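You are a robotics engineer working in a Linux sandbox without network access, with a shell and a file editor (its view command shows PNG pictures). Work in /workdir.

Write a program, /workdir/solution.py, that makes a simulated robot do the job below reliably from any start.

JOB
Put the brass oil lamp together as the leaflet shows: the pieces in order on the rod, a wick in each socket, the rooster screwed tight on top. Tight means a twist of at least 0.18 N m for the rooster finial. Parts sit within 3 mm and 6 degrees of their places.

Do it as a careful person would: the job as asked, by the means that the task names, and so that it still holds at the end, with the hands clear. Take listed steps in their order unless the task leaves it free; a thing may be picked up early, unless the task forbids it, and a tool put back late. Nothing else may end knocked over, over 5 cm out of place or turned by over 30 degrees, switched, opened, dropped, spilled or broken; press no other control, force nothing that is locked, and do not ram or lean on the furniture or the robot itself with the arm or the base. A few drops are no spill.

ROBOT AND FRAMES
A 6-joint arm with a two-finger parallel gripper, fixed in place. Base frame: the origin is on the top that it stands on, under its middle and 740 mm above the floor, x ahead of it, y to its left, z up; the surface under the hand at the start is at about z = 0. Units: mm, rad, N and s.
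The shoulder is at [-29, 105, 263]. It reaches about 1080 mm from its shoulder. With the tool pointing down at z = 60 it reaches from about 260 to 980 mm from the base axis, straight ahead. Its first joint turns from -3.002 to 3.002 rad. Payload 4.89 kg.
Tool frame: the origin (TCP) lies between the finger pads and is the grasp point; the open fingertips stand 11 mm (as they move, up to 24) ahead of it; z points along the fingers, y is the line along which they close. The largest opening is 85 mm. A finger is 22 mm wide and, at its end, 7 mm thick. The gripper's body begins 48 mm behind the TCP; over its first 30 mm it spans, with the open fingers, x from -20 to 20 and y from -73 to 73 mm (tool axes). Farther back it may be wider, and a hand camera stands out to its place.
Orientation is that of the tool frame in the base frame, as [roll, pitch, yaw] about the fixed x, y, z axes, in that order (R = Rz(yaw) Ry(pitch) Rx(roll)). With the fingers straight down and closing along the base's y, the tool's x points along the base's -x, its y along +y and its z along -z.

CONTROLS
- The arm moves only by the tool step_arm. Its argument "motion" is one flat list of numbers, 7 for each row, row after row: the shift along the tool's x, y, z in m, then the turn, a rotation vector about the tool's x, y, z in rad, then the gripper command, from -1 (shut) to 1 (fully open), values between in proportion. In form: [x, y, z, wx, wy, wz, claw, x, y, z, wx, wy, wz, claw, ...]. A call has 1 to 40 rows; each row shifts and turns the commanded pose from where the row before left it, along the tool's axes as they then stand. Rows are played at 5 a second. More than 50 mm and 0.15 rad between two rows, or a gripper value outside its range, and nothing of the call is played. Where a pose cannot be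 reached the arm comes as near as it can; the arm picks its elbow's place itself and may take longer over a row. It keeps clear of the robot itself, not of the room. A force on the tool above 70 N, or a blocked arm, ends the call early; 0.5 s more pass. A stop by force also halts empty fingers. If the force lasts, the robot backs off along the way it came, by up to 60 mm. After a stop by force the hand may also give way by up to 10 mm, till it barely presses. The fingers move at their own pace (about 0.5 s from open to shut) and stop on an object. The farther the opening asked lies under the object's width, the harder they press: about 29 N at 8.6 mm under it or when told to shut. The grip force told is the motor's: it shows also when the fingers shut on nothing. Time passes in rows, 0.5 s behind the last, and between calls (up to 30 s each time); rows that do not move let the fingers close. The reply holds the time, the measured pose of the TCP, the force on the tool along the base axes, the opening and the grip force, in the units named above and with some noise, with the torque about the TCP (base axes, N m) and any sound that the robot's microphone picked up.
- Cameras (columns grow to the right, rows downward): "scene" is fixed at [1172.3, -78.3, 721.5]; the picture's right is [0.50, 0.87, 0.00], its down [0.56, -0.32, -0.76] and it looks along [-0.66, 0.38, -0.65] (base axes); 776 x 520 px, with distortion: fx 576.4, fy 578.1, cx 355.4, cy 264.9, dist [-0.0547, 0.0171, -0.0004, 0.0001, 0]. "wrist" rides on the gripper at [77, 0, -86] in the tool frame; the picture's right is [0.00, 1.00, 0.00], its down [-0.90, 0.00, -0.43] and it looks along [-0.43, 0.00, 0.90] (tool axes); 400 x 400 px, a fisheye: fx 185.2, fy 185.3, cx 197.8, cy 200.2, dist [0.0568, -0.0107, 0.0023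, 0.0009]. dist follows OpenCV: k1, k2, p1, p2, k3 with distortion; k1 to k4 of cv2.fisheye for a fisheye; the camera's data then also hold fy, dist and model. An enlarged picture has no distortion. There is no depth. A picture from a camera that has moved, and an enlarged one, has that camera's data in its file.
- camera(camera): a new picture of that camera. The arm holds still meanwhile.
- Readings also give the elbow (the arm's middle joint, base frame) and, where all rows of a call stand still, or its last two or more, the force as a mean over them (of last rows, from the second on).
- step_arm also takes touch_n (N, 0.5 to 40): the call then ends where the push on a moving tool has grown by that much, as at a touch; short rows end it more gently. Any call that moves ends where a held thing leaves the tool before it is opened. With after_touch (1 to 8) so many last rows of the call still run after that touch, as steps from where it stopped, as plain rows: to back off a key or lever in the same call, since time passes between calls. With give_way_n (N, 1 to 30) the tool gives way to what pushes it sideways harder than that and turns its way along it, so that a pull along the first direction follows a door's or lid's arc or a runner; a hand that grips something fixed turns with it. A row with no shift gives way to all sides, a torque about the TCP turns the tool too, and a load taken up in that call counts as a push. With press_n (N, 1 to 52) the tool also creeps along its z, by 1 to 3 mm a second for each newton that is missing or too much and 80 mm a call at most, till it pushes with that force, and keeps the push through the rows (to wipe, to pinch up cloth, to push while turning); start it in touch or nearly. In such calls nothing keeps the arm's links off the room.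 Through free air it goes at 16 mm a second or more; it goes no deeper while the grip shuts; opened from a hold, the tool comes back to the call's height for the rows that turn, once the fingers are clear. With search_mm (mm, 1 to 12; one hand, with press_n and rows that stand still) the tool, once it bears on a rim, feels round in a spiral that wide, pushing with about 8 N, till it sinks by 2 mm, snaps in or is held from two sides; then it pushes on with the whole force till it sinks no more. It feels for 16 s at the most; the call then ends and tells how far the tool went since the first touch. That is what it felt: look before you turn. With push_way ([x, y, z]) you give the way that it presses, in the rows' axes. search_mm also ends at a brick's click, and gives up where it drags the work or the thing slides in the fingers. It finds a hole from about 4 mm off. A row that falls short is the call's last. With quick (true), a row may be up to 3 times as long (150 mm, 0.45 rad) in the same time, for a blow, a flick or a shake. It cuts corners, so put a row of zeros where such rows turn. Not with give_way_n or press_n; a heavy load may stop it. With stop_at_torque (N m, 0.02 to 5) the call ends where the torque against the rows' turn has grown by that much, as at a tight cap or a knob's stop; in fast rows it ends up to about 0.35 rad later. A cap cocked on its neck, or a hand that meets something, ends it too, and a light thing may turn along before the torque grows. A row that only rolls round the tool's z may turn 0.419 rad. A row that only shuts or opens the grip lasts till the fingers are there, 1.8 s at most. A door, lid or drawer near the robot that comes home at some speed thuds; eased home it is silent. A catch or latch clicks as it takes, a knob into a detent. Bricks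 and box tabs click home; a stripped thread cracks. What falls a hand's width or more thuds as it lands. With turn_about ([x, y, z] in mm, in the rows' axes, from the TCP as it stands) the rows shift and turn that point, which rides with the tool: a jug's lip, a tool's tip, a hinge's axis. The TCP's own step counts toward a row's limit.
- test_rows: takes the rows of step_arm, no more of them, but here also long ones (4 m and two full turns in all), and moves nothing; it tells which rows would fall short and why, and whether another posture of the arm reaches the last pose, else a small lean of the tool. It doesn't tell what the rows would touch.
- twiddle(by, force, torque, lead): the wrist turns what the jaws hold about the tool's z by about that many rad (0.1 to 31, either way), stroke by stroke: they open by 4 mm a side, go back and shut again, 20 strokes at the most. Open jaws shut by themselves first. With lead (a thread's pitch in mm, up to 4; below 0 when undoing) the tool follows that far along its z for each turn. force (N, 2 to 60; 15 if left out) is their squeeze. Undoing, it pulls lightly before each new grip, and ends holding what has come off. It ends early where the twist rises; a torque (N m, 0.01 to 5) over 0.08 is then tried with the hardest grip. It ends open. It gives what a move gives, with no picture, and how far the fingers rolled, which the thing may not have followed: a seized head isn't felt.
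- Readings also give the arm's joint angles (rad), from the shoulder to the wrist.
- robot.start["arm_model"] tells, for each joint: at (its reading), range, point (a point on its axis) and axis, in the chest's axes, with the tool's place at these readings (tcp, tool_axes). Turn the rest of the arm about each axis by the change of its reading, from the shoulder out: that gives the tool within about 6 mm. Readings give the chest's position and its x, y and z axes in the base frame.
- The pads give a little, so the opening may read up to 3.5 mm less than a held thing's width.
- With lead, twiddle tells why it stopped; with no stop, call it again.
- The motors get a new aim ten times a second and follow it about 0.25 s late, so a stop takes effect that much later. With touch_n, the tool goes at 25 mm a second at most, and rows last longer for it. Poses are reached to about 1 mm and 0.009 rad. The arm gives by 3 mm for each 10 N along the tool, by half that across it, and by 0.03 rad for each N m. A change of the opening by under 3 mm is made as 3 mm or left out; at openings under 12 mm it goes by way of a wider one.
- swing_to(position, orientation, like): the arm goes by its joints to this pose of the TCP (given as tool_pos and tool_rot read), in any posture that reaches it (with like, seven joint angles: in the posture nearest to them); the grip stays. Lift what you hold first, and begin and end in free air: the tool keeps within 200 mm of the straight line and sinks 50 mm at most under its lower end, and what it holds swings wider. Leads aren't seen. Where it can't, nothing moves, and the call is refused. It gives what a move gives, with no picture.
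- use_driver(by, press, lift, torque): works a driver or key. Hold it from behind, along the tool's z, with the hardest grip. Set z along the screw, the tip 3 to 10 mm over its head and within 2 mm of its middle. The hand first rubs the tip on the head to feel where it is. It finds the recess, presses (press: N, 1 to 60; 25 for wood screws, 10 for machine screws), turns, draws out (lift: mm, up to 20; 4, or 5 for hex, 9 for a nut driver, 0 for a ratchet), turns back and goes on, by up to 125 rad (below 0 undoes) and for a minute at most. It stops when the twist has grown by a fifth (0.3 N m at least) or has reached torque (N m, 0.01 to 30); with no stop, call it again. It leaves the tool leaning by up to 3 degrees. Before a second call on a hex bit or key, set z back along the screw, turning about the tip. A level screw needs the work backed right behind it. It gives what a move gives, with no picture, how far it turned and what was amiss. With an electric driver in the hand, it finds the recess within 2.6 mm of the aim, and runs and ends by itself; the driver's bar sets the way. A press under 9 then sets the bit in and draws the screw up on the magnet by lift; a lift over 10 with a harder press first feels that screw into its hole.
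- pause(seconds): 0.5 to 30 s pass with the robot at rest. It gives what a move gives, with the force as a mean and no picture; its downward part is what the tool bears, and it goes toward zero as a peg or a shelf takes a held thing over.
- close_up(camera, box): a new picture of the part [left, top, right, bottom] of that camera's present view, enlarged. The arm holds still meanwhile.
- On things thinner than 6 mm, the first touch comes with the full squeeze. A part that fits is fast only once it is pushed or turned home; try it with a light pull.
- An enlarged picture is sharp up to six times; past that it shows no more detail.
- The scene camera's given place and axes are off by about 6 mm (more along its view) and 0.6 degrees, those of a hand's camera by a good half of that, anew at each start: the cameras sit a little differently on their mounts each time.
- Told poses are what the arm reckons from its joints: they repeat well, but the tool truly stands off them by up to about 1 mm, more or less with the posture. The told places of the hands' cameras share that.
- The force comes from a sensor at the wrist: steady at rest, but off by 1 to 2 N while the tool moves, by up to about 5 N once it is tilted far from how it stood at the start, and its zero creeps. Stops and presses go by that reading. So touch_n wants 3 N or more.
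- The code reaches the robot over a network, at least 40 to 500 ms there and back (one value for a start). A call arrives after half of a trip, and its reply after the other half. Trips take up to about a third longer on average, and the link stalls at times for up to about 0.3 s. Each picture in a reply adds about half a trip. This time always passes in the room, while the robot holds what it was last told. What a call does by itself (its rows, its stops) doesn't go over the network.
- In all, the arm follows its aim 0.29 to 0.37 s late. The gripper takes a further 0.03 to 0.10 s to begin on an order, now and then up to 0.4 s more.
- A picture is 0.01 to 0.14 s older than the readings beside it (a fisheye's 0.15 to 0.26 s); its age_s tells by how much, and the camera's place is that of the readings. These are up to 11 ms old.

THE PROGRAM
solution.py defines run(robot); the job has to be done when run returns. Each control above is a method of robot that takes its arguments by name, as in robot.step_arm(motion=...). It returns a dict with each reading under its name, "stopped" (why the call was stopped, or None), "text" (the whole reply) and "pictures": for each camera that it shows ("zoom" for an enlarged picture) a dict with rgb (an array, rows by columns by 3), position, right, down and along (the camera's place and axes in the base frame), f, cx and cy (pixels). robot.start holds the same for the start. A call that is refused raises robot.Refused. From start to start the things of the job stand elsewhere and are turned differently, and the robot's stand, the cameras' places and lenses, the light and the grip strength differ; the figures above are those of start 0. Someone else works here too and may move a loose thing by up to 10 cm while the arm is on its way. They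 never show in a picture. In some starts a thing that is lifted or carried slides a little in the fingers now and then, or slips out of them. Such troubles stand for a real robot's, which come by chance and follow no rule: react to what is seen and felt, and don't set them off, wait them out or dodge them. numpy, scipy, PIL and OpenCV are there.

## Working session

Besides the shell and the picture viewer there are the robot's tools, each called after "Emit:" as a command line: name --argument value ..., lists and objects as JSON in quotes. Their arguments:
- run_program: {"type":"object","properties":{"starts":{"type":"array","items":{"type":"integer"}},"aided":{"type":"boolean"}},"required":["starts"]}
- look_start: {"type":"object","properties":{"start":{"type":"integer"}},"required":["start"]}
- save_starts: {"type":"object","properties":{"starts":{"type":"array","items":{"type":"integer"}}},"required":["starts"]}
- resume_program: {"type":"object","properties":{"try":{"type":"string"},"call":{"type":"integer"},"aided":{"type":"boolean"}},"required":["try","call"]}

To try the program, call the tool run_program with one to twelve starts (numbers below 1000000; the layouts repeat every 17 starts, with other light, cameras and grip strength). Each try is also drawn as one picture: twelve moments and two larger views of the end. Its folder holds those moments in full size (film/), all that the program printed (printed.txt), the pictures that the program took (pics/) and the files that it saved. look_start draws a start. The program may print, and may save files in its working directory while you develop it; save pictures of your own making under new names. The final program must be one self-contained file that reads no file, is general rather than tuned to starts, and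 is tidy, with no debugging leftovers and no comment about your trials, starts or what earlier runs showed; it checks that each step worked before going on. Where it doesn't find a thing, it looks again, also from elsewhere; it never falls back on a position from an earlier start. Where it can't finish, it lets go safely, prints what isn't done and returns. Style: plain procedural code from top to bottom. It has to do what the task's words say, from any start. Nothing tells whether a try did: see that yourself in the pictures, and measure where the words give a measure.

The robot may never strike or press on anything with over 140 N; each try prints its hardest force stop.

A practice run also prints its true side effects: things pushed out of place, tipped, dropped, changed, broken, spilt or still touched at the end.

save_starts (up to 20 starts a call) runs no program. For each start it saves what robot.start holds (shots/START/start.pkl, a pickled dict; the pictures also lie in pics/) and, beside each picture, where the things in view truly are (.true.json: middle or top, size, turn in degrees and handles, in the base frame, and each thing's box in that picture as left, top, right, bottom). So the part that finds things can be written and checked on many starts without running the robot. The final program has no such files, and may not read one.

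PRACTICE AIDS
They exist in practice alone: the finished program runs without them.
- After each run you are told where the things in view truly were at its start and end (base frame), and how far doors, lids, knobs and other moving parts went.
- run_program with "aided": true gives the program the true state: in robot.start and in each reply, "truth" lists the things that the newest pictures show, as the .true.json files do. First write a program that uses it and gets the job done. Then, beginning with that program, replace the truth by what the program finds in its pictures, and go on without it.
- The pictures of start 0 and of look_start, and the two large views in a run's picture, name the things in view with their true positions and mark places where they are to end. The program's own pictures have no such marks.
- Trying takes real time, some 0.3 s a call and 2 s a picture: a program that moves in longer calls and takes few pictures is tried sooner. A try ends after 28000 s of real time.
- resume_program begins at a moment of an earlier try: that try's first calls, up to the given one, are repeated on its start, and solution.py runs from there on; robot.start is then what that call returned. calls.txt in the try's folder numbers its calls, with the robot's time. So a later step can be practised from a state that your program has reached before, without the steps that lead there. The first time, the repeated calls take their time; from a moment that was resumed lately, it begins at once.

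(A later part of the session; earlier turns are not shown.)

```bash
cd /workdir && cat src/g_look.py
```

```text
# ---------------------------------------------------------------- looking round

def robot_mask(pic):
    """Where arm, hand and load may hide the room in a scene picture."""
    middles, radii, _ = robot_balls(here()[None], job.width, load_balls())
    mask = np.zeros(pic['brass'].shape, np.uint8)
    for middle, radius, pixel in zip(middles[0], radii, np.clip(project(pic, middles[0]), -4000, 4000)):
        cv2.circle(mask, (int(pixel[0]), int(pixel[1])), int((1.2 * radius + 14) * pixels_per_mm(pic, middle)), 1, -1)
    return mask > 0


def contours(mask):
    """The outlines of a mask's patches, the largest first."""
    found = cv2.findContours(mask.astype(np.uint8), cv2.RETR_EXTERNAL, cv2.CHAIN_APPROX_NONE)[0]
    return sorted(found, key=cv2.contourArea, reverse=True)


def filled(pic, *outlines):
    return cv2.drawContours(np.zeros(pic['brass'].shape, np.uint8), outlines, -1, 1, -1)


def opened(mask, radius):
    """The mask without its specks and thin lines."""
    return cv2.morphologyEx(mask.astype(np.uint8), cv2.MORPH_OPEN, disc(radius))


def map_wall(pic, wall, table):
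    """Add the masks of wall with leaflet and of the table to the map, and find the lines along which they meet."""
    steps = np.arange(-MAP_SPAN, MAP_SPAN, MAP_CELL) + MAP_CELL / 2
    cells = np.stack(np.meshgrid(steps, steps, [0.0], indexing='ij'), -1)[:, :, 0]
    pixels = project(pic, cells)
    job.wall = cv2.morphologyEx(job.wall | sample(wall, pixels), cv2.MORPH_CLOSE, disc(12))
    outside, inside = (cv2.distanceTransform(part, cv2.DIST_L2, 5) for part in (1 - job.wall, job.wall))
    job.wall_gap = MAP_CELL * (outside - inside)
    job.table = job.table | sample(table, pixels) * in_picture(pic, pixels)
    edge, top = cells[(inside == 1) & (cv2.dilate(job.table, disc(2)) > 0)], cells[job.table > 0]
    if len(edge) > 40:
        normals = heading(np.radians(np.arange(0, 360, 0.5)))
        offsets, backs = normals @ edge.T, np.percentile(normals @ top.T, 0.2, axis=1)
        best = np.exp(-((offsets - backs[:, None] + 5) / 12) ** 2).sum(1).argmax()
        job.wall_normal, job.wall_front, job.table_middle = normals[best], backs[best], np.median(top, 0)
        front = offsets[best][np.abs(offsets[best] - job.wall_front - 220) < 100]
        job.leaflet_front = np.percentile(front, 80) + 8 if len(front) > 20 else job.wall_front + 320


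def map_rack(pic, wood):
    """Cover the wick rack with cylinders."""
    rack = []
    for contour in contours(wood)[:4]:
        box = cv2.minAreaRect(on_plane(pic, contour[:, 0], 7)[:, :2].astype(np.float32))
        if 20 < min(box[1]) < 100 and max(box[1]) < 230:
            corners = np.roll(cv2.boxPoints(box), int(box[1][0] < box[1][1]), 0)
            ends = (corners[0] + corners[1]) / 2, (corners[2] + corners[3]) / 2
            rack += [(x, y, min(box[1]) / 2 + 3, 14) for x, y in np.linspace(*ends, 10)[1:-1]]
            rack += [(x, y, 3, 14) for x, y in corners]
    job.rack = rack or job.rack


def map_room():
    """Take a scene picture, and note from it where table, wall, leaflet and wick rack are."""
    job.scene = prepared(job.robot.camera(camera='scene')['pictures']['scene'], 'scene')
    pic, free = job.scene, ~robot_mask(job.scene)
    pic['brass'] &= free
    bare, pale = (contours(opened(pic[colour] & free, 2)) for colour in ('bare', 'pale'))
    if not bare:
        raise Trouble('the scene camera does not show the table')
    least = cv2.contourArea(bare[0]) / 50
    bare, pale = ([patch for patch in patches if cv2.contourArea(patch) >= least] for patches in (bare, pale))
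    map_wall(pic, filled(pic, *pale), filled(pic, *bare))
    map_rack(pic, pic['wood'] & free & filled(pic, cv2.convexHull(np.vstack(bare))))


def park():
    """Take the arm out of the scene camera's view, high above everything."""
    now = here()
    tilt = now[4] if job.held else 0.0
    bearings = np.clip(azimuth_of(job.table_middle[:2] - BASE_AXIS) + np.arange(-1.5, 1.6, 0.3), -1.5, 2.0)
    poses = np.array([np.r_[BASE_AXIS + far * heading(bearing)[:2], 400, bearing + np.pi, tilt]
                      for far in (380, 520, 640) for bearing in bearings])
    middles, radii, _ = robot_balls(poses, job.width, load_balls())
    off_middle = np.linalg.norm(project(job.scene, middles) - [job.scene['cx'], job.scene['cy']], axis=2)
    sizes = (radii / np.linalg.norm(middles - job.scene['position'], axis=2)) ** 2
    cost = (sizes * np.exp(-(off_middle / 240) ** 2)).sum(1) + 1e-5 * np.linalg.norm(poses[:, :3] - now[:3], axis=1)
    cost[gaps(poses, job.width, obstacles()).min(1) < 20] += 100
    roomy = wall_gap(middles).min(1) > 150
    travel(poses[np.argmin(cost + ~roomy)])


def calibrate_wrist():
    """Correct the hand camera's place by the finger pads, whose own place is known."""
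    pads = SimpleNamespace(solid=[], lines=pad_lines(job.width))
    pic = close_up('wrist', np.vstack(placed(pads.lines, job.place, job.axes)), 6)
    points, normals, _ = zip(*visible_edges(pic, pads, job.place, job.axes))
    points, normals = np.vstack(points)[::2], np.vstack(normals)[::2]
    sight = (job.place - pic['position']) / np.linalg.norm(job.place - pic['position'])
    steps = np.arange(-9, 9.1, 0.4)
    shifts = np.stack(np.meshgrid(steps, steps, steps[::5]), -1).reshape(-1, 3)
    shifts = shifts @ [pic['right'], np.cross(sight, pic['right']), sight]
    pixels = project(pic, points + shifts[:, None])
    change = np.linalg.norm(sample(pic['smooth'], pixels + 1.5 * normals)
                            - sample(pic['smooth'], pixels - 1.5 * normals), axis=2)
    shift = shifts[(change / (change + 25)).mean(1).argmax()]
    place, axes, share = fit(pic, pads, job.place + shift, job.axes, freedom_of(3 * np.eye(3), [0.01 * sight]), 1.0)
    if share < 0.5:
        return False
    back = axes.T @ job.axes
    job.wrist_place = back @ (job.wrist_place - job.axes.T @ (place - job.place))
    job.wrist_axes = back @ job.wrist_axes
    return True


def evidence_of(pic):
    return (pic['brass'] - 0.6 * pic['bare'] - 0.4 * (pic['bare'] | pic['pale'] | pic['wood'])).astype(np.float32)


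def patches_on_table(pic, brass):
    """The outlines of the brass patches that stand on the table within reach."""
    patches = []
    for contour in contours(brass)[:60]:
        middle = on_plane(pic, contour[:, 0].mean(0), 12)
        scale, mask = pixels_per_mm(pic, middle), filled(pic, contour)
        around = (cv2.dilate(mask, disc(2 + 2 * scale)) > 0) & ~(pic['brass'] | pic['wood'])
        if (mask.sum() > 45 * scale ** 2 and np.linalg.norm(middle[:2]) < 1300 and wall_gap(middle) > -15
                and pic['bare'][around].sum() > 0.35 * around.sum()):
            patches.append(contour)
    return patches


def is_round(kind, axes):
    """Whether the thing looks the same however it is turned on the table."""
    return not kind.period and abs(axes[2, 2]) > 0.99


def is_propped(kind, axes):
    """Whether it is a dish that leans on something."""
    return kind.period == FIFTH and axes[2, 2] < 0.99999


def free_turns(kind, axes):
    """The axes round which a resting thing can be seen to have turned."""
    return np.eye(3)[0 if is_propped(kind, axes) else 3 if is_round(kind, axes) else 2:]


def tip_share(kind, place, axes):
    """How much of a wick's white tip the last close-up shows where it would be."""
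    if kind is not WICK:
        return 0.0
    return max(share_of('pale', place + shift + WICK_TIP @ axes.T) for shift in [0, *ring(1.5, 0, 6)])


def guesses(pic, evidence, pixels):
    """For each kind and way to rest, the place and axes in which its silhouette best covers a patch."""
    scale = pixels_per_mm(pic, on_plane(pic, pixels.mean(0), 12))
    span = np.ptp(pixels, axis=0).max() / scale / 2 + 4
    for kind in [job.lamp_kind, *job.loose_kinds]:
        for rest in kind.rests if kind.name in job.may_lie else kind.rests[:1]:
            matches, period = [], FIFTH if kind.period == FIFTH and not is_propped(kind, rest) else 2 * np.pi
            for yaw in [0] if is_round(kind, rest) else np.arange(0, period, FIFTH / 5):
                axes = turned(yaw * UP) @ rest
                points = kind.points @ axes.T
                middle = points.mean(0)
                spread = on_plane(pic, pixels, middle[2] - points[:, 2].min())
                place = (spread.min(0) + spread.max(0)) / 2 - middle
                if np.ptp(project(pic, place + points), axis=0).max() > 4 * span * scale:
                    break
                area, _, place = match(pic, evidence, kind, place, axes, span)
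                matches.append((area + 50 * tip_share(kind, place, axes), place, kind, axes))
            yield from sorted(matches, key=lambda found: -found[0])[:1]


def is_expected(thing):
    return any(old.kind is thing.kind and np.linalg.norm(old.middle - thing.middle) < 20 for old in job.things)


def recognise(pic, evidence, contour):
    """The thing that best explains a brass patch, or None.

    Some pieces look alike from straight above, so the hand camera leans to what was seen there before.
    """
    mask, things = filled(pic, contour) > 0, []
    for _, place, kind, axes in sorted(guesses(pic, evidence, contour[:, 0]), key=lambda found: -found[0])[:5]:
        _, agreement, place = match(pic, evidence, kind, place, axes, 10)
        sight = place - pic['position']
        freedom = freedom_of([*np.diag([4, 4, 0.3]), 0.01 * sight], 0.2 * free_turns(kind, axes))
        fitted, axes, share = fit(pic, kind, place, axes, freedom, 2.5 + np.ptp(kind.points[:, 0]) / 40)
        thing = make_thing(kind, fitted - sight * (fitted[2] + (kind.points @ axes[2]).min()) / sight[2], axes)
        thing.worth = share * max(agreement, 0) ** 0.5 * silhouette(pic, thing.parts)[mask].mean() ** 0.15
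        thing.worth *= 1 + 0.4 * tip_share(kind, place, axes)
        things.append(thing)
    lean = 0.3 if pic['camera'] == 'wrist' else 0.0
    return max((thing for thing in things if thing.worth > 0.3),
               key=lambda thing: thing.worth + lean * is_expected(thing), default=None)


def as_numbered(axes):
    """The lamp looks the same after a fifth of a turn: the axes that keep the numbering of its sockets."""
    return turned((job.lamp_yaw + wrap(azimuth_of(axes[:, 0]) - job.lamp_yaw, FIFTH)) * UP)


def wholly_in(pic, thing):
    return in_picture(pic, project(pic, np.vstack(thing.parts))).mean() > 0.95


def take_stock(pic):
    """Bring the list of things up to date from a close-up."""
    evidence, found = evidence_of(pic), []
    scale = pixels_per_mm(pic, on_plane(pic, np.array(pic['brass'].shape[::-1]) / 2, 0))
    brass = cv2.morphologyEx(pic['brass'].astype(np.uint8), cv2.MORPH_CLOSE, disc(2 * scale))
    if pic['camera'] == 'scene':
        brass[robot_mask(pic)] = 0
    forget_vanished(pic)
    for thing in job.things:
        if in_picture(pic, project(pic, thing.middle), -200) and not wholly_in(pic, thing):
            brass[cv2.dilate(silhouette(pic, thing.parts), disc(2 * scale)) > 0] = 0
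    for _ in range(20):
        patches = patches_on_table(pic, opened(brass, 1.5 * scale))
        if not patches:
            break
        thing, mask = recognise(pic, evidence, patches[0]), filled(pic, patches[0])
        if thing and wholly_in(pic, thing) and (thing.worth > 0.5 or in_picture(pic, patches[0], 2).all()):
            mask = cv2.dilate(silhouette(pic, thing.parts), disc(2 * scale))
            found.append(thing)
            if thing.kind is job.lamp_kind:
                thing.axes = as_numbered(thing.axes)
        brass[mask > 0], evidence[mask > 0] = 0, 0
    for thing in found:
        enter(thing)


def enter(new):
    """Put a thing on the list in place of what was thought to be there, unless that was seen better."""
    rivals = [old for old in job.things if np.linalg.norm(old.middle - new.middle) < 25
              or old.kind is new.kind and not old.worth and np.linalg.norm(old.middle - new.middle) < 130]
    if is_propped(new.kind, new.axes):
        rivals = [old for old in rivals if old.kind.period == FIFTH]
    if all(old.kind is new.kind or old.worth < new.worth + 0.2 for old in rivals):
        forget(*rivals)
        job.things.append(new)


def forget(*things):
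    job.things = [thing for thing in job.things if not any(thing is gone for gone in things)]


def forget_vanished(pic):
    """Drop the things from the list in whose place the picture shows the bare table."""
    for thing in job.things:
        mask = silhouette(pic, thing.parts) > 0
        if in_picture(pic, project(pic, thing.middle), 2) and mask.any() and pic['bare'][mask].mean() > 0.6:
            forget(thing)


def survey():
    """Find the things on the table with the scene camera."""
    park()
    map_room()
    forget_vanished(job.scene)
    patches = [on_plane(job.scene, contour[:, 0], 12) for contour in patches_on_table(job.scene, job.scene['brass'])]
    while patches:
        pic = close_up('scene', patches.pop(0), 55)
        take_stock(pic)
        patches = [points for points in patches if not in_picture(pic, project(pic, points), 25).all()]
```

```bash
cd /workdir && cat src/h_pick.py
```

```text
# ---------------------------------------------------------------- finding and taking

def listed(kind):
    return [thing for thing in job.things if thing.kind is kind]


def known(kind):
    return [thing for thing in listed(kind) if thing.worth > 0]


def doubt(*things):
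    """The things have to be looked for again; till then the arm still keeps clear of their places."""
    for thing in things:
        thing.worth = 0.0


def lamp():
    return find(job.lamp_kind)


def look_from_above(spot):
    """Look down on a spot of the table with the hand camera, if the arm can get there."""
    tilt = here()[4] if job.held else 0.3
    sight = np.array([77.0, 0.0, -86.0])
    options = [[pose_with(sight, spot + 60 * heading(azimuth) + 360 * UP, azimuth, tilt)] for azimuth in AZIMUTHS]
    if merits(options, job.width, obstacles()).max() > 10:
        travel(choose(options, job.width, obstacles(), 'look')[0])
        take_stock(close_up('wrist', spot[None], 200))


def find(kind):
    """The surest and nearest thing of a kind.  If none is known, look for it with the one camera and then the other."""
    if not known(kind):
        survey()
    if not known(kind) and len(job.may_lie) < len(KINDS):
        job.may_lie = {other.name for other in KINDS}
        survey()
    if not known(kind):
        steps = np.arange(-1100, 1101, 220.0)
        spots = [np.array([x, y, 0.0]) for x in steps for y in steps if 250 < np.hypot(x, y) < 1150]
        for spot in sorted(spots, key=lambda spot: np.linalg.norm(spot - job.table_middle))[:16]:
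            if not known(kind) and wall_gap(spot) > 0:
                look_from_above(spot)
    if not known(kind):
        raise Trouble(f'no {kind.name} is to be seen')
    return max(known(kind), key=lambda thing: thing.worth - np.linalg.norm(thing.place[:2] - job.place[:2]) / 2000)


def inspect(kind, plan):
    """Go over a thing and look until it is where it was thought to be.

    plan gives, for a thing, the poses from over it down to it and the fingers' opening.
    """
    for _ in range(6):
        thing = find(kind)
        doubt(thing)
        poses, opening = plan(thing)
        travel(poses[0], opening)
        take_stock(close_up('wrist', thing.middle[None], 110))
        seen = [new for new in known(kind) if np.linalg.norm(new.middle - thing.middle) < 12]
        if seen:
            return seen[0]
    raise Trouble(f'the hand camera does not find the {kind.name}')


def spun(kind, axes):
    """The axes, and for a dish also those of its other turns round its bore."""
    shares = (0, -0.2, 0.2, -0.4, 0.4) if kind.period == FIFTH else (0,)
    return [axes @ turned(share * FIFTH * UP) for share in shares]


def check_place(thing, slack=3.0, rise=0.2):
    """A thing as a close look with the hand camera shows it; its worth tells how clearly it does."""
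    pic = close_up('wrist', np.vstack(thing.parts), 6 + slack)
    freedom = freedom_of(np.diag([2, 2, rise]), 0.1 * free_turns(thing.kind, thing.axes))
    fits = [fit(pic, thing.kind, thing.place, axes, freedom, slack) for axes in spun(thing.kind, thing.axes)]
    best = max(fits, key=lambda found: found[2])
    if best[2] < 0.6:
        fits += [fit(pic, thing.kind, thing.place + shift, best[1], freedom, slack / 2) for shift in ring(slack, 0, 6)]
    return make_thing(thing.kind, *max(fits, key=lambda found: found[2]))


def check_held():
    """Look how the thing sits between the fingers now.  It counts as shifted only if that fits clearly better."""
    held = job.held
    pic = close_up('wrist', np.vstack(placed(held.parts, job.place, job.axes)), 8)
    x, y, z = job.axes.T
    place, axes = job.place + job.axes @ held.place, job.axes @ held.axes
    sight = (place - pic['position']) / np.linalg.norm(place - pic['position'])
    best = fit(pic, held.kind, place, axes, freedom_of([y, np.cross(sight, y)]), 1.2)
    freedom = freedom_of([3 * x, 0.5 * y, 3 * z], [0.02 * x, 0.1 * y, 0.02 * z, 0.1 * axes[:, 2]])
    starts = [(place, axes, 2)] + [(place, other, 6) for other in spun(held.kind, axes)]
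    if best[2] < 0.5:
        pads = job.place + (fingertip_reach(job.width) - 8) * z
        swings = [turned(angle * y) for angle in (-0.4, -0.2, 0.2, 0.4)]
        starts += [(pads + swing @ (place - pads), swing @ axes, 4) for swing in swings]
        starts += [(place - drop * UP, axes, 4) for drop in (4, 8, 12)]
    fits = [best] + [fit(pic, held.kind, *start, freedom, slack) for *start, slack in starts]
    doubts = [0.1 + 0.01 * np.linalg.norm((new - place)[:2]) + 0.5 * np.linalg.norm((new_axes - axes)[:, 2])
              for new, new_axes, _ in fits[1:]]
    place, axes, share = fits[np.argmax([found[2] - doubt for found, doubt in zip(fits, [0, *doubts])])]
    if share < 0.3:
        held.worth = 0.0
        raise Trouble(f'the {held.kind.name} does not sit in the fingers as it should')
    job.held = make_thing(held.kind, job.axes.T @ (place - job.place), job.axes.T @ axes)


def stands(thing):
    return thing.axes[2, 2] > 0.9 or is_propped(thing.kind, thing.axes)


def lean_toward(thing, azimuth):
    """The angle by which a propped dish leans toward an azimuth; 0 for other things."""
    return np.arcsin(heading(azimuth) @ thing.axes[:, 2] * is_propped(thing.kind, thing.axes))


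def grip_width(thing):
    return (thing.kind.grip if stands(thing) else thing.kind.lying_grip)[0]


def with_rises(pose):
    return np.array([shifted(pose, rise * UP) for rise in RISES])


def grip_poses(thing, azimuth, tilt):
    """Poses down to the grip of a standing thing.  A tilted hand takes it with the pads' low corners."""
    width, height = thing.kind.grip
    side = np.clip(2.3 * tilt, -0.8, 0.8)
    height += 10.5 * (1 - abs(side)) * abs(np.sin(tilt))
    corner = thing.place + height * thing.axes[:, 2]
    return with_rises(pose_with(pad_corner(width, side), corner, azimuth, tilt + lean_toward(thing, azimuth)))


def grip_azimuths(thing):
    """The sides from which the fingers can close on a thing."""
    if is_round(thing.kind, thing.axes) or stands(thing) and thing.kind is not ROOSTER:
        return AZIMUTHS[np.abs(lean_toward(thing, AZIMUTHS + np.pi / 2)) < 0.065]
    return azimuth_of(thing.axes[:, 0 if stands(thing) else 2]) + np.array([0, np.pi])


def grip_options(thing, tilts):
    """Lists of poses down to a grip from which the thing can be held upright."""
    if stands(thing):
        return [grip_poses(thing, azimuth, tilt) for tilt in tilts for azimuth in grip_azimuths(thing)]
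    width, along, under = thing.kind.lying_grip
    corner = thing.place + along * thing.axes[:, 2] - under * thing.axes[:, 1] * thing.axes[2, 1]
    corner[2] = max(corner[2], 2.0)
    toward_top = AZIMUTHS if is_round(thing.kind, thing.axes) else grip_azimuths(thing)[:1]
    return [with_rises(pose_with(pad_corner(width), corner, azimuth, LEAN)) for azimuth in toward_top]


def fetch_options(thing):
    """Lists of poses down to any grip that will do to bring the thing to a better place."""
    if stands(thing):
        return grip_options(thing, FETCH_TILTS)
    width, along, under = thing.kind.lying_grip
    middle, options = thing.place + (along - under) * thing.axes[:, 2], []
    for tilt in FETCH_TILTS:
        height = max(middle[2], 2 + 9 * np.cos(tilt) + 10.5 * abs(np.sin(tilt)))
        options += [with_rises(pose_with(pad_corner(width, 0) - 9 * UP, np.r_[middle[:2], height], azimuth, tilt))
                    for azimuth in grip_azimuths(thing)]
    return options


def plan_grip(thing, tilts):
    """The best poses from over a thing down to its grip, and the fingers' opening."""
    opening, cylinders, options = grip_width(thing) + 16, obstacles(thing), grip_options(thing, tilts)
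    merit = merits(options, opening, cylinders).max()
    if merit < 16 and merits(fetch_options(thing), opening, cylinders).max() > merit + 6:
        options = fetch_options(thing)
    return choose(options, opening, cylinders, f'take the {thing.kind.name}'), opening


def go_down_to(thing, poses, opening):
    """From over a thing, bring the open fingers down to the last of the poses.  Gives the arm's bias there."""
    travel(poses[0], opening)
    slide(poses[-3], touch_n=TOUCH)
    bias = None if job.reply['stopped'] else settle(poses[-1], pad_corner(opening), RISES[-2] * UP, touch_n=TOUCH)
    doubt(thing)
    if bias is None:
        job.failed_grips.append(poses[-1])
        raise Trouble(f'the hand met something on its way down to the {thing.kind.name}')
    return bias


def grasp(thing, poses, opening):
    """Take hold of a thing and lift it a little.  If it then hangs badly in the fingers, set it straight back."""
    name, width = thing.kind.name, grip_width(thing)
    bias = go_down_to(thing, poses, opening)
    seen = check_place(thing, rise=1.0 if thing.kind.period == FIFTH else 0.2)
    if seen.worth < 0.3:
        raise Trouble(f'the {name} is not between the open fingers')
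    goal = shifted(poses[-1], (seen.place - thing.place) * [1, 1, 0])
    if np.linalg.norm(goal - poses[-1]) > 0.7:
        slide(goal + bias, touch_n=TOUCH)
    place, axes = job.axes.T @ (seen.place - job.place), job.axes.T @ seen.axes
    grip(SHUT)
    if abs(job.width - width + 1) > 4:
        width = job.width
        grip(opening)
        raise Trouble(f'the fingers closed to {width:.0f} mm on the {name}')
    axes = turned(np.cross(axes[:, 2], axes[:, 2] * [1, 0, 1])) @ axes
    job.held, job.held_width = make_thing(thing.kind, place * [1, 0, 1], axes), job.width
    job.taken_tilt = poses[-1, 4] - lean_toward(thing, poses[-1, 3])
    move_by(22 * UP, step=8)
    try:
        check_held()
    except Trouble:
        move_by(-23 * UP, step=1.5, touch_n=4)
        let_go()
        raise
    forget(thing)


def upright_pose(place, azimuth):
    """The pose in which the held thing stands upright on a place."""
    axis = job.held.axes[:, 2]
    return pose_with(job.held.place, place, azimuth, np.arctan2(-axis[0], -axis[2]))


def let_go():
    """Open the fingers a little and draw them back along their length."""
    job.held = None
    grip(job.held_width + 12)
    move_by(-BACK_OFF * job.axes[:, 2], step=12)


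def resting_pose(spot, azimuth, tilt):
    """The pose in which the held thing, or else the fingers, just reach the table at a spot."""
    pose = pose_with(job.held.middle, spot, azimuth, tilt)
    points = np.vstack([*job.held.parts, pad_corner(job.width, 1), pad_corner(job.width, -1)])
    return shifted(pose, -(pose[2] + (points @ tool_axes(pose)[2]).min()) * UP)


def free_spots():
    """Spots on the table that the scene camera has seen empty, the nearest first."""
    steps = np.arange(-800, 801, 40.0)
    spots = np.stack(np.meshgrid(steps, steps, [0.0]), -1).reshape(-1, 3)
    pixels = project(job.scene, spots[:, None] + ring(45, 0, 8))
    free = (sample(job.scene['bare'].astype(np.uint8), pixels) > 0).all(1) & in_picture(job.scene, pixels, 10).all(1)
    far = np.linalg.norm(spots[:, :2] - BASE_AXIS, axis=1)
    free &= (far > 380) & (far < 760) & (wall_gap(spots) > 150)
    for x, y, radius, top in obstacles():
        free &= np.hypot(spots[:, 0] - x, spots[:, 1] - y) > radius + 70 + min(top, 150) / 2
    return sorted(spots[free], key=lambda spot: np.linalg.norm(spot[:2] - job.place[:2]))


def held_at(pose):
    """The held thing as it would be with the hand in a pose."""
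    axes = tool_axes(pose)
    return make_thing(job.held.kind, pose[:3] + axes @ job.held.place, axes @ job.held.axes)


def plan_put_down(tilt):
    """A free spot and the poses down to it, such that the hand has room to take the thing again."""
    opening, cylinders, spots = job.width + 16, obstacles(), free_spots()
    for needed, spot in [(22, spot) for spot in spots[::3]] + [(12, spot) for spot in spots]:
        options = [with_rises(resting_pose(spot, azimuth, tilt)) for azimuth in AZIMUTHS[::2]]
        elbows = solve_arm(np.array(options)[:, -1])[0][:, 2]
        merit = merits(options, opening, cylinders) * (elbows > BENT_ELBOW)
        for k in np.argsort(-merit)[:(merit > needed).sum()]:
            thing = held_at(options[k][-1])
            held, job.held = job.held, None
            again, job.held = merits(grip_options(thing, thing.kind.tilts[:1]), opening, cylinders).max(), held
            if again > needed:
                return spot, options[k]
    raise Trouble(f'there is no free spot for the {job.held.kind.name}')


def tilt_to_rest():
    """The hand's tilt in which the held thing comes to rest upright, or else on its side, or else as it lay."""
    upright = upright_pose(np.zeros(3), 0.0)[4]
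    if abs(wrap(upright - job.taken_tilt)) < 0.9:
        return upright
    tilts = [upright + np.arccos(rest[2, 2]) for rest in job.held.kind.rests if job.taken_tilt == LEAN]
    return next((max(tilt, LOW_TILT) for tilt in tilts if LOW_TILT - 0.7 < tilt < LEAN), job.taken_tilt)


def put_down():
    """Set the held thing on a free spot of the table."""
    spot, poses = plan_put_down(tilt_to_rest())
    tilt = poses[0, 4]
    travel(poses[1])
    slide(poses[2])
    if stands(held_at(poses[2])) and job.held.worth:
        check_held()
        tilt = np.clip(upright_pose(spot, 0.0)[4], -1.15, 0.85)
    goal = resting_pose(spot, poses[0][3], tilt)
    slide(shifted(goal, 12 * UP), step=10, touch_n=TOUCH)
    slide(shifted(goal, -12 * UP), step=1.5, touch_n=4)
    job.things.append(held_at(here()))
    let_go()


def draw_clear():
    """Take the held thing out from under the rim of the lamp's dish."""
    thing = held_at(here())
    points = np.vstack(thing.parts)
    for stand in listed(job.lamp_kind):
        short = max(radius + 8 - np.linalg.norm(points[:, :2] - (x, y), axis=1).min()
                    for x, y, radius, top in stand.cylinders if top > points[:, 2].min())
        if short > 0:
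            move_by(short * heading(azimuth_of(thing.middle - stand.place)), step=8, touch_n=TOUCH)


def is_stranded(thing):
    """Whether a thing lies so that the hand cannot come at it along its axis."""
    if stands(thing):
        return False
    options = grip_options(thing, ()) + fetch_options(thing)
    return merits(options, grip_width(thing) + 16, obstacles(thing)).max() < -4


def plan_pinch(thing):
    """Poses down to where the fingers can pinch a lying thing from any side, and their opening."""
    opening = min(2 * np.linalg.norm((np.vstack(thing.parts) - thing.middle)[:, :2], axis=1).max() + 12, FULL_OPENING)
    corner = np.r_[thing.middle[:2], 3]
    options = [with_rises(pose_with(pad_corner(opening - 25, np.sign(tilt)), corner, azimuth, tilt))
               for tilt in FETCH_TILTS[::2] for azimuth in AZIMUTHS]
    return choose(options, opening, obstacles(thing), f'reach the {thing.kind.name}'), opening


def drag_aside(thing):
    """Pinch a thing and slide it some way over the table toward a free spot."""
    poses, opening = plan_pinch(thing)
    toward = [*free_spots()[:60:3], np.r_[BASE_AXIS, 0]]
    goals = [shifted(poses[-1], DRAG * heading(azimuth_of(spot - thing.middle))) for spot in toward]
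    goal = choose([np.linspace(poses[-1], goal, 7)[1:] for goal in goals], opening, obstacles(thing), 'drag it')[-1]
    bias = go_down_to(thing, poses, opening)
    grip(SHUT)
    job.held_width = job.width
    slide(goal + bias, step=8, touch_n=15)
    forget(thing)
    job.things.append(make_thing(thing.kind, thing.place + (job.place - poses[-1, :3]) * [1, 1, 0], thing.axes))
    let_go()


def pick_up(kind, tilts):
    """Take a thing of the kind as it stands upright; one that lies or is hard to get at is first moved."""
    for _ in range(6):
        if job.held:
            put_down()
        if is_stranded(find(kind)):
            drag_aside(inspect(kind, plan_pinch))
            continue
        thing = inspect(kind, lambda seen: plan_grip(seen, tilts))
        grasp(thing, *plan_grip(thing, tilts))
        draw_clear()
        if stands(thing) and np.isclose(tilts, job.taken_tilt).any():
            return
    raise Trouble(f'the {kind.name} does not stay upright')
```

```bash
cd /workdir && cat src/i_build.py
```

```text
# ---------------------------------------------------------------- building the lamp

def set_lamp(place, axes):
    """Note where the lamp stands."""
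    job.things = [thing for thing in job.things if thing.kind.name != 'lamp']
    job.things.append(make_thing(job.lamp_kind, place * [1, 1, 0], axes))
    job.lamp_yaw = azimuth_of(axes[:, 0])


def seated(piece):
    """The piece as it stands in its place on the rod."""
    return make_thing(piece, lamp().place * [1, 1, 0] + piece.seat * UP, lamp().axes)


def plan_look(foot):
    options = [[np.r_[foot.place + 30 * heading(azimuth) + 290 * UP, azimuth, 0.2]] for azimuth in AZIMUTHS]
    return choose(options, FULL_OPENING, obstacles(), 'look at the foot'), FULL_OPENING


def calibrate_scene():
    """Correct the scene camera's aim by where the hand camera sees the foot, and map the room anew."""
    before, after = (foot.middle - job.scene['position'] for foot in (lamp(), inspect(FOOT, plan_look)))
    turn = np.cross(before, after) / (before @ after)
    if np.linalg.norm(turn) < 0.04:
        job.scene_turn = turned(turn) @ job.scene_turn
    job.things, job.wall, job.table = known(FOOT), 0 * job.wall, 0 * job.table
    map_room()
    survey()


def socket_place(stand, index):
    return stand.place + LARGE_DISH.seat * UP + stand.axes @ five_times(SOCKET)[index]


def socket_options(stand, index, tilts):
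    """Lists of poses that take a wick down into a socket of the lamp."""
    wick = make_thing(WICK, socket_place(stand, index), np.eye(3))
    outward = azimuth_of(wick.place - stand.place)
    return [grip_poses(wick, outward + turn, tilt) for tilt in tilts for turn in np.arange(-0.75, 0.8, 0.15)]


def round_socket(stand, index):
    """The obstacles for a hand that works at one socket: the lamp's stem, the other wicks, and all else."""
    stem = [(x, y, radius, top) for x, y, radius, top in stand.cylinders
            if top > LARGE_DISH.seat + 20 and np.hypot(*stand.place[:2] - (x, y)) < 3]
    wicks = [(*socket_place(stand, other)[:2], 6, LARGE_DISH.seat + 40) for other in range(5) if other != index]
    return obstacles(lamp()) + stem + wicks


def room_at_socket(stand, index, tilts):
    return merits(socket_options(stand, index, tilts), 28, round_socket(stand, index)).max()


def rooms_at_sockets(place):
    """For each turn of the large dish on a lamp at a place, the room at the socket that is hardest to get at."""
    stands = [make_thing(lamp_with(PIECES[:3]), place, turned(yaw * UP)) for yaw in DISH_YAWS]
    return np.array([min(room_at_socket(stand, index, WICK.tilts[:2]) for index in range(5)) for stand in stands])


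def room_round_lamp(place):
    """The room for the hand at the piece or socket that is hardest to get at, with the lamp growing on a place."""
    rooms = [rooms_at_sockets(place).max() - 17]
    for count, piece in enumerate([*PIECES, ROOSTER]):
        cylinders = STAND + make_thing(lamp_with(PIECES[:count]), place, np.eye(3)).cylinders
        for thing in known(piece):
            room = merits(grip_options(thing, piece.tilts), grip_width(thing) + 16, cylinders).max()
            if room < 16:
                room = merits(fetch_options(thing), grip_width(thing) + 16, cylinders).max()
            rooms.append(room)
    return min(rooms)


def make_room():
    """If the arm would not get at a piece or a socket, slide the lamp's foot a little aside by the rod."""
    foot = lamp()
    room = room_round_lamp(foot.place)
    if room > 0 or job.foot_moved:
        return
    places = [place for place in foot.place + ring(FOOT_SHIFT, 0, 8) if wall_gap(place) > 80
              and all(np.hypot(place[0] - x, place[1] - y) > radius + 72 for x, y, radius, _ in obstacles(foot))]
    rooms = [room_round_lamp(place) for place in places]
    if max(rooms, default=room) < room + 5:
        return
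    shift, rod = places[np.argmax(rooms)] - foot.place, foot.cylinders[:1]
    poses = choose(grip_options(foot, [0.66]), 36, obstacles(foot) + rod, 'take the rod')
    travel(poses[0], 36)
    if not slide(poses[-1], touch_n=TOUCH):
        raise Trouble('the rod is not between the open fingers')
    grip(SHUT)
    job.held_width, job.foot_moved = job.width, True
    slide(shifted(poses[-1], shift), step=4)
    set_lamp(foot.place + shift, foot.axes)
    let_go()
    inspect(FOOT, plan_look)


def sight_rod(guess, low, high):
    """An upright plane through the hand camera and the dark rod, as its level normal and offset, or None."""
    pic = close_up('wrist', guess + np.outer([low, high], UP), 18)
    toward = (guess - pic['position']) * [1, 1, 0]
    across = np.cross(UP, toward) / np.linalg.norm(toward)
    offsets = np.arange(-240, 241) / 10
    pixels = project(pic, guess + offsets[:, None] * across + np.linspace(low, high, 40)[:, None, None] * UP)
    strip = sample(pic['smooth'], pixels).sum(2)
    slope = np.median((strip[:, 4:] - strip[:, :-4]) / (strip[:, 4:] + strip[:, :-4] + 10), 0)
    slope = np.pad(slope * in_picture(pic, pixels[:, 2:-2]).all(0), 2)
    falls, rises = (cv2.dilate(sign * slope[None], np.ones((1, 9)))[0] for sign in (-1, 1))
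    score = np.minimum(falls[:-80], rises[80:]) * (np.percentile(strip[:, 40:-40], 25, axis=0) < 200)
    middle = score.argmax() + 40
    if score.max() < 0.03:
        return None
    edges = []
    for sign in (-1, 1):
        near = np.clip(middle + 40 * sign + np.arange(-9, 10), 0, len(offsets) - 1)
        weight = np.maximum(sign * slope[near] - (sign * slope[near]).max() / 2, 0)
        edges.append(offsets[near] @ weight / weight.sum())
    normal = np.cross(UP, toward + np.mean(edges) * across)
    normal /= np.linalg.norm(normal)
    return normal[:2], normal @ pic['position']


def locate_rod(pose):
    """Find the rod from two sides while the held piece hovers over it in the pose."""
    guess = lamp().place * [1, 1, 0]
    high = min(ROD_TOP - 17, ROD_TOP + HOVER - 0.65 * np.abs(job.held.kind.points[:, :2]).max())
    low = max(high - 25, job.held.kind.seat + 1)
    planes = []
    for side in (-1, 1):
        slide(shifted(pose, 32 * side * tool_axes(pose)[:, 1]), step=16)
        planes.append(sight_rod(guess, low, high))
    if None not in planes:
        place = np.r_[np.linalg.solve(*map(np.array, zip(*planes))), 0.0]
        if np.linalg.norm(place - guess) < 25:
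            set_lamp(place, lamp().axes)
            return True
    doubt(*known(job.lamp_kind))
    return False


def azimuth_at_rod(piece):
    """The side from which the hand has most room to take the held piece down the rod."""
    azimuths = AZIMUTHS
    if piece.period == FIFTH:
        spout = tool_axes(upright_pose(np.zeros(3), 0.0)) @ job.held.axes[:, 0]
        yaws = job.dish_yaws if piece is LARGE_DISH else [job.lamp_yaw]
        azimuths = [yaw + k * FIFTH - azimuth_of(spout) for yaw in yaws for k in range(5)]
    rod = lamp().place * [1, 1, 0]
    heights = np.linspace(ROD_TOP + 45, piece.seat, 6)
    options = [[upright_pose(rod + height * UP, azimuth) for height in heights] for azimuth in azimuths]
    others = [cylinder for cylinder in obstacles() if np.linalg.norm(cylinder[:2] - rod[:2]) > 3]
    return choose(options, job.width + 12, others, f'put the {piece.name} on the rod')[0, 3]


def on_rod(height, azimuth):
    """The pose in which the held thing has its base at a height on the rod's axis."""
    return upright_pose(lamp().place * [1, 1, 0] + height * UP, azimuth)


def thread_on(piece):
    """Bring the held piece over the rod and a little way down it.  Gives the arm's bias there."""
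    for farther in (0, 0, 1.8, -1.8, 3.5, -3.5, 5.2, -5.2):
        azimuth = azimuth_at_rod(piece)
        travel(on_rod(ROD_TOP + HOVER + 30, azimuth))
        check_held()
        if not locate_rod(on_rod(ROD_TOP + HOVER, azimuth)):
            move_by(30 * UP)
            continue
        check_held()
        offset = farther * heading(azimuth)
        bias = settle(shifted(on_rod(ROD_TOP + 3, azimuth), offset), job.held.place, 16 * UP, touch_n=TOUCH)
        if bias is not None:
            free, bias = job.force, shifted(bias, offset)
            for push in (TOUCH, 2 * TOUCH):
                if slide(on_rod(ROD_TOP - 11, azimuth) + bias, step=2.5, touch_n=push):
                    return azimuth, shifted(bias, 0.2 * (job.force - free) * [1, 1, 0])
                if held_at(here()).place[2] > ROD_TOP - 3:
                    break
                bias = shifted(bias, 0.3 * (job.force - free) * [1, 1, 0])
        move_by(20 * UP, step=8)
    raise Trouble(f'the {piece.name} does not go over the rod')


def lower(piece, azimuth, bias):
    """Take the held piece down the rod till it rests on the others, and let it go."""
    if held_at(here()).place[2] > piece.seat + 8:
        slide(on_rod(piece.seat + 6, azimuth) + bias, step=5, touch_n=15)
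    slide(on_rod(piece.seat - 2, azimuth) + bias, step=1.5, touch_n=TOUCH)
    let_go()


def seen_on_rod(piece, slack=3.0):
    """The piece as the hand camera shows it in its place on the rod, or None."""
    seen = check_place(seated(piece), slack, rise=2)
    hides_rod = share_of('brass', seen.place + np.outer(np.arange(0, 5, 0.5), UP)) > 0.5
    return seen if seen.worth > 0.35 and abs(seen.place[2] - piece.seat) < 2.5 and hides_rod else None


def face(options):
    """With open fingers, stop short of the best of several grips, from where the hand camera sees the place."""
    options = [[shifted(poses[-1], -80 * tool_axes(poses[-1])[:, 2])] for poses in options]
    travel(choose(options, FULL_OPENING, obstacles(), 'look at the lamp')[0], FULL_OPENING)


def look_on_rod(piece):
    """Go and see whether the piece is in its place on the rod."""
    face(grip_options(seated(piece), piece.tilts[:1]))
    return seen_on_rod(piece, 6.0)


def set_on_stack(piece, azimuth, bias):
    """Lower the held piece onto the others.  Gives it as it is then seen there."""
    lower(piece, azimuth, bias)
    seen = seen_on_rod(piece) or look_on_rod(piece)
    if seen is None:
        raise Trouble(f'the {piece.name} is not seen in its place on the rod')
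    return seen


def spout_error(small_dish):
    return wrap(azimuth_of(small_dish.axes[:, 0]) - job.lamp_yaw, FIFTH)


def line_up_spouts(seen):
    """Turn the small dish on the rod till its spouts lie over those of the large one."""
    for _ in range(4):
        if not locate_dish():
            raise Trouble('the large dish is not seen on the rod')
        if abs(spout_error(seen)) < 0.045:
            return
        azimuth = here()[3]
        grasp(seen, grip_poses(seen, azimuth, SMALL_DISH.tilts[0]), grip_width(seen) + 16)
        lifted = held_at(here())
        azimuth -= spout_error(lifted)
        slide(upright_pose(lifted.place, azimuth))
        seen = set_on_stack(SMALL_DISH, azimuth, np.zeros(5))
    raise Trouble('the spouts of the dishes do not line up')


def mount(piece):
    """Take a piece from the table and set it down on the others on the rod."""
    if piece is LARGE_DISH:
        rooms = rooms_at_sockets(lamp().place)
        job.dish_yaws = DISH_YAWS[rooms > rooms.max() - 4]
    seen = look_on_rod(piece) if job.lost_at_lamp else None
    if seen is None:
        pick_up(piece, piece.tilts)
        seen = set_on_stack(piece, *thread_on(piece))
    if piece is SMALL_DISH:
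        line_up_spouts(seen)
    axes = seen.axes if piece is LARGE_DISH else lamp().axes
    job.lamp_kind = lamp_with(PIECES[:PIECES.index(piece) + 1])
    set_lamp(seen.place, axes)
    job.loose_kinds.remove(piece)


def locate_dish():
    """Look at the large dish from close by and note where the lamp stands."""
    seen = check_place(seated(LARGE_DISH), 5)
    if seen.worth < 0.3:
        doubt(*known(job.lamp_kind))
        return False
    set_lamp(seen.place, as_numbered(seen.axes))
    return True


def feel_into_socket(goal):
    """Lower the held wick to the pose; where it meets the socket's rim, try a little nearer and farther."""
    bias = settle(shifted(goal, 13 * UP), job.held.place, 14 * UP, touch_n=TOUCH)
    for offset in () if bias is None else (0, 2.2, -2.2, 4.4, -4.4):
        pose = shifted(goal, offset * heading(goal[3])) + bias
        if offset:
            play([shifted(aimed(), 4 * UP), shifted(pose, 14 * UP)])
        slide(shifted(pose, -3 * UP), step=2, touch_n=TOUCH)
        if here()[2] < goal[2] + 4:
            return True
    return False


def wick_stands(index):
    """Whether the hand camera shows a wick's white tip upright over the socket."""
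    socket = socket_place(lamp(), index)
    close_up('wrist', socket + WICK_TIP, 16)
    return tip_share(WICK, socket, np.eye(3)) > 0.7


def look_in_socket(index):
    """Go and see whether a wick stands in the socket."""
    face(socket_options(lamp(), index, WICK.tilts))
    if not locate_dish():
        raise Trouble('the large dish is not seen on the rod')
    return wick_stands(index)


def bring_wick(index):
    """Lower the held wick into a socket and let it go."""
    for _ in range(4):
        tilt, stand = upright_pose(np.zeros(3), 0.0)[4], lamp()
        poses = choose(socket_options(stand, index, [tilt]), 28, round_socket(stand, index), 'reach the socket')
        travel(poses[0])
        check_held()
        slide(poses[1])
        if locate_dish() and feel_into_socket(upright_pose(socket_place(lamp(), index), poses[0, 3])):
            return let_go()
        move_by(40 * UP, step=8)
    raise Trouble('the wick does not go into its socket')


def set_wick(index):
    """Take a wick from the table and stand it in a socket."""
    if job.lost_at_lamp and look_in_socket(index):
        return
    rooms = np.array([room_at_socket(lamp(), index, [tilt]) for tilt in WICK.tilts])
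    if rooms.max() < -4:
        raise Trouble('the hand has no room at the socket')
    pick_up(WICK, [tilt for tilt, room in zip(WICK.tilts, rooms) if room > rooms.max() - 6])
    bring_wick(index)
    if not wick_stands(index) and not look_in_socket(index):
        raise Trouble('the wick is not seen in its socket')


def keep_wick(index):
    """After a mishap, see that the socket still has its wick."""
    if job.wicks_in_doubt and not look_in_socket(index):
        set_wick(index)
```

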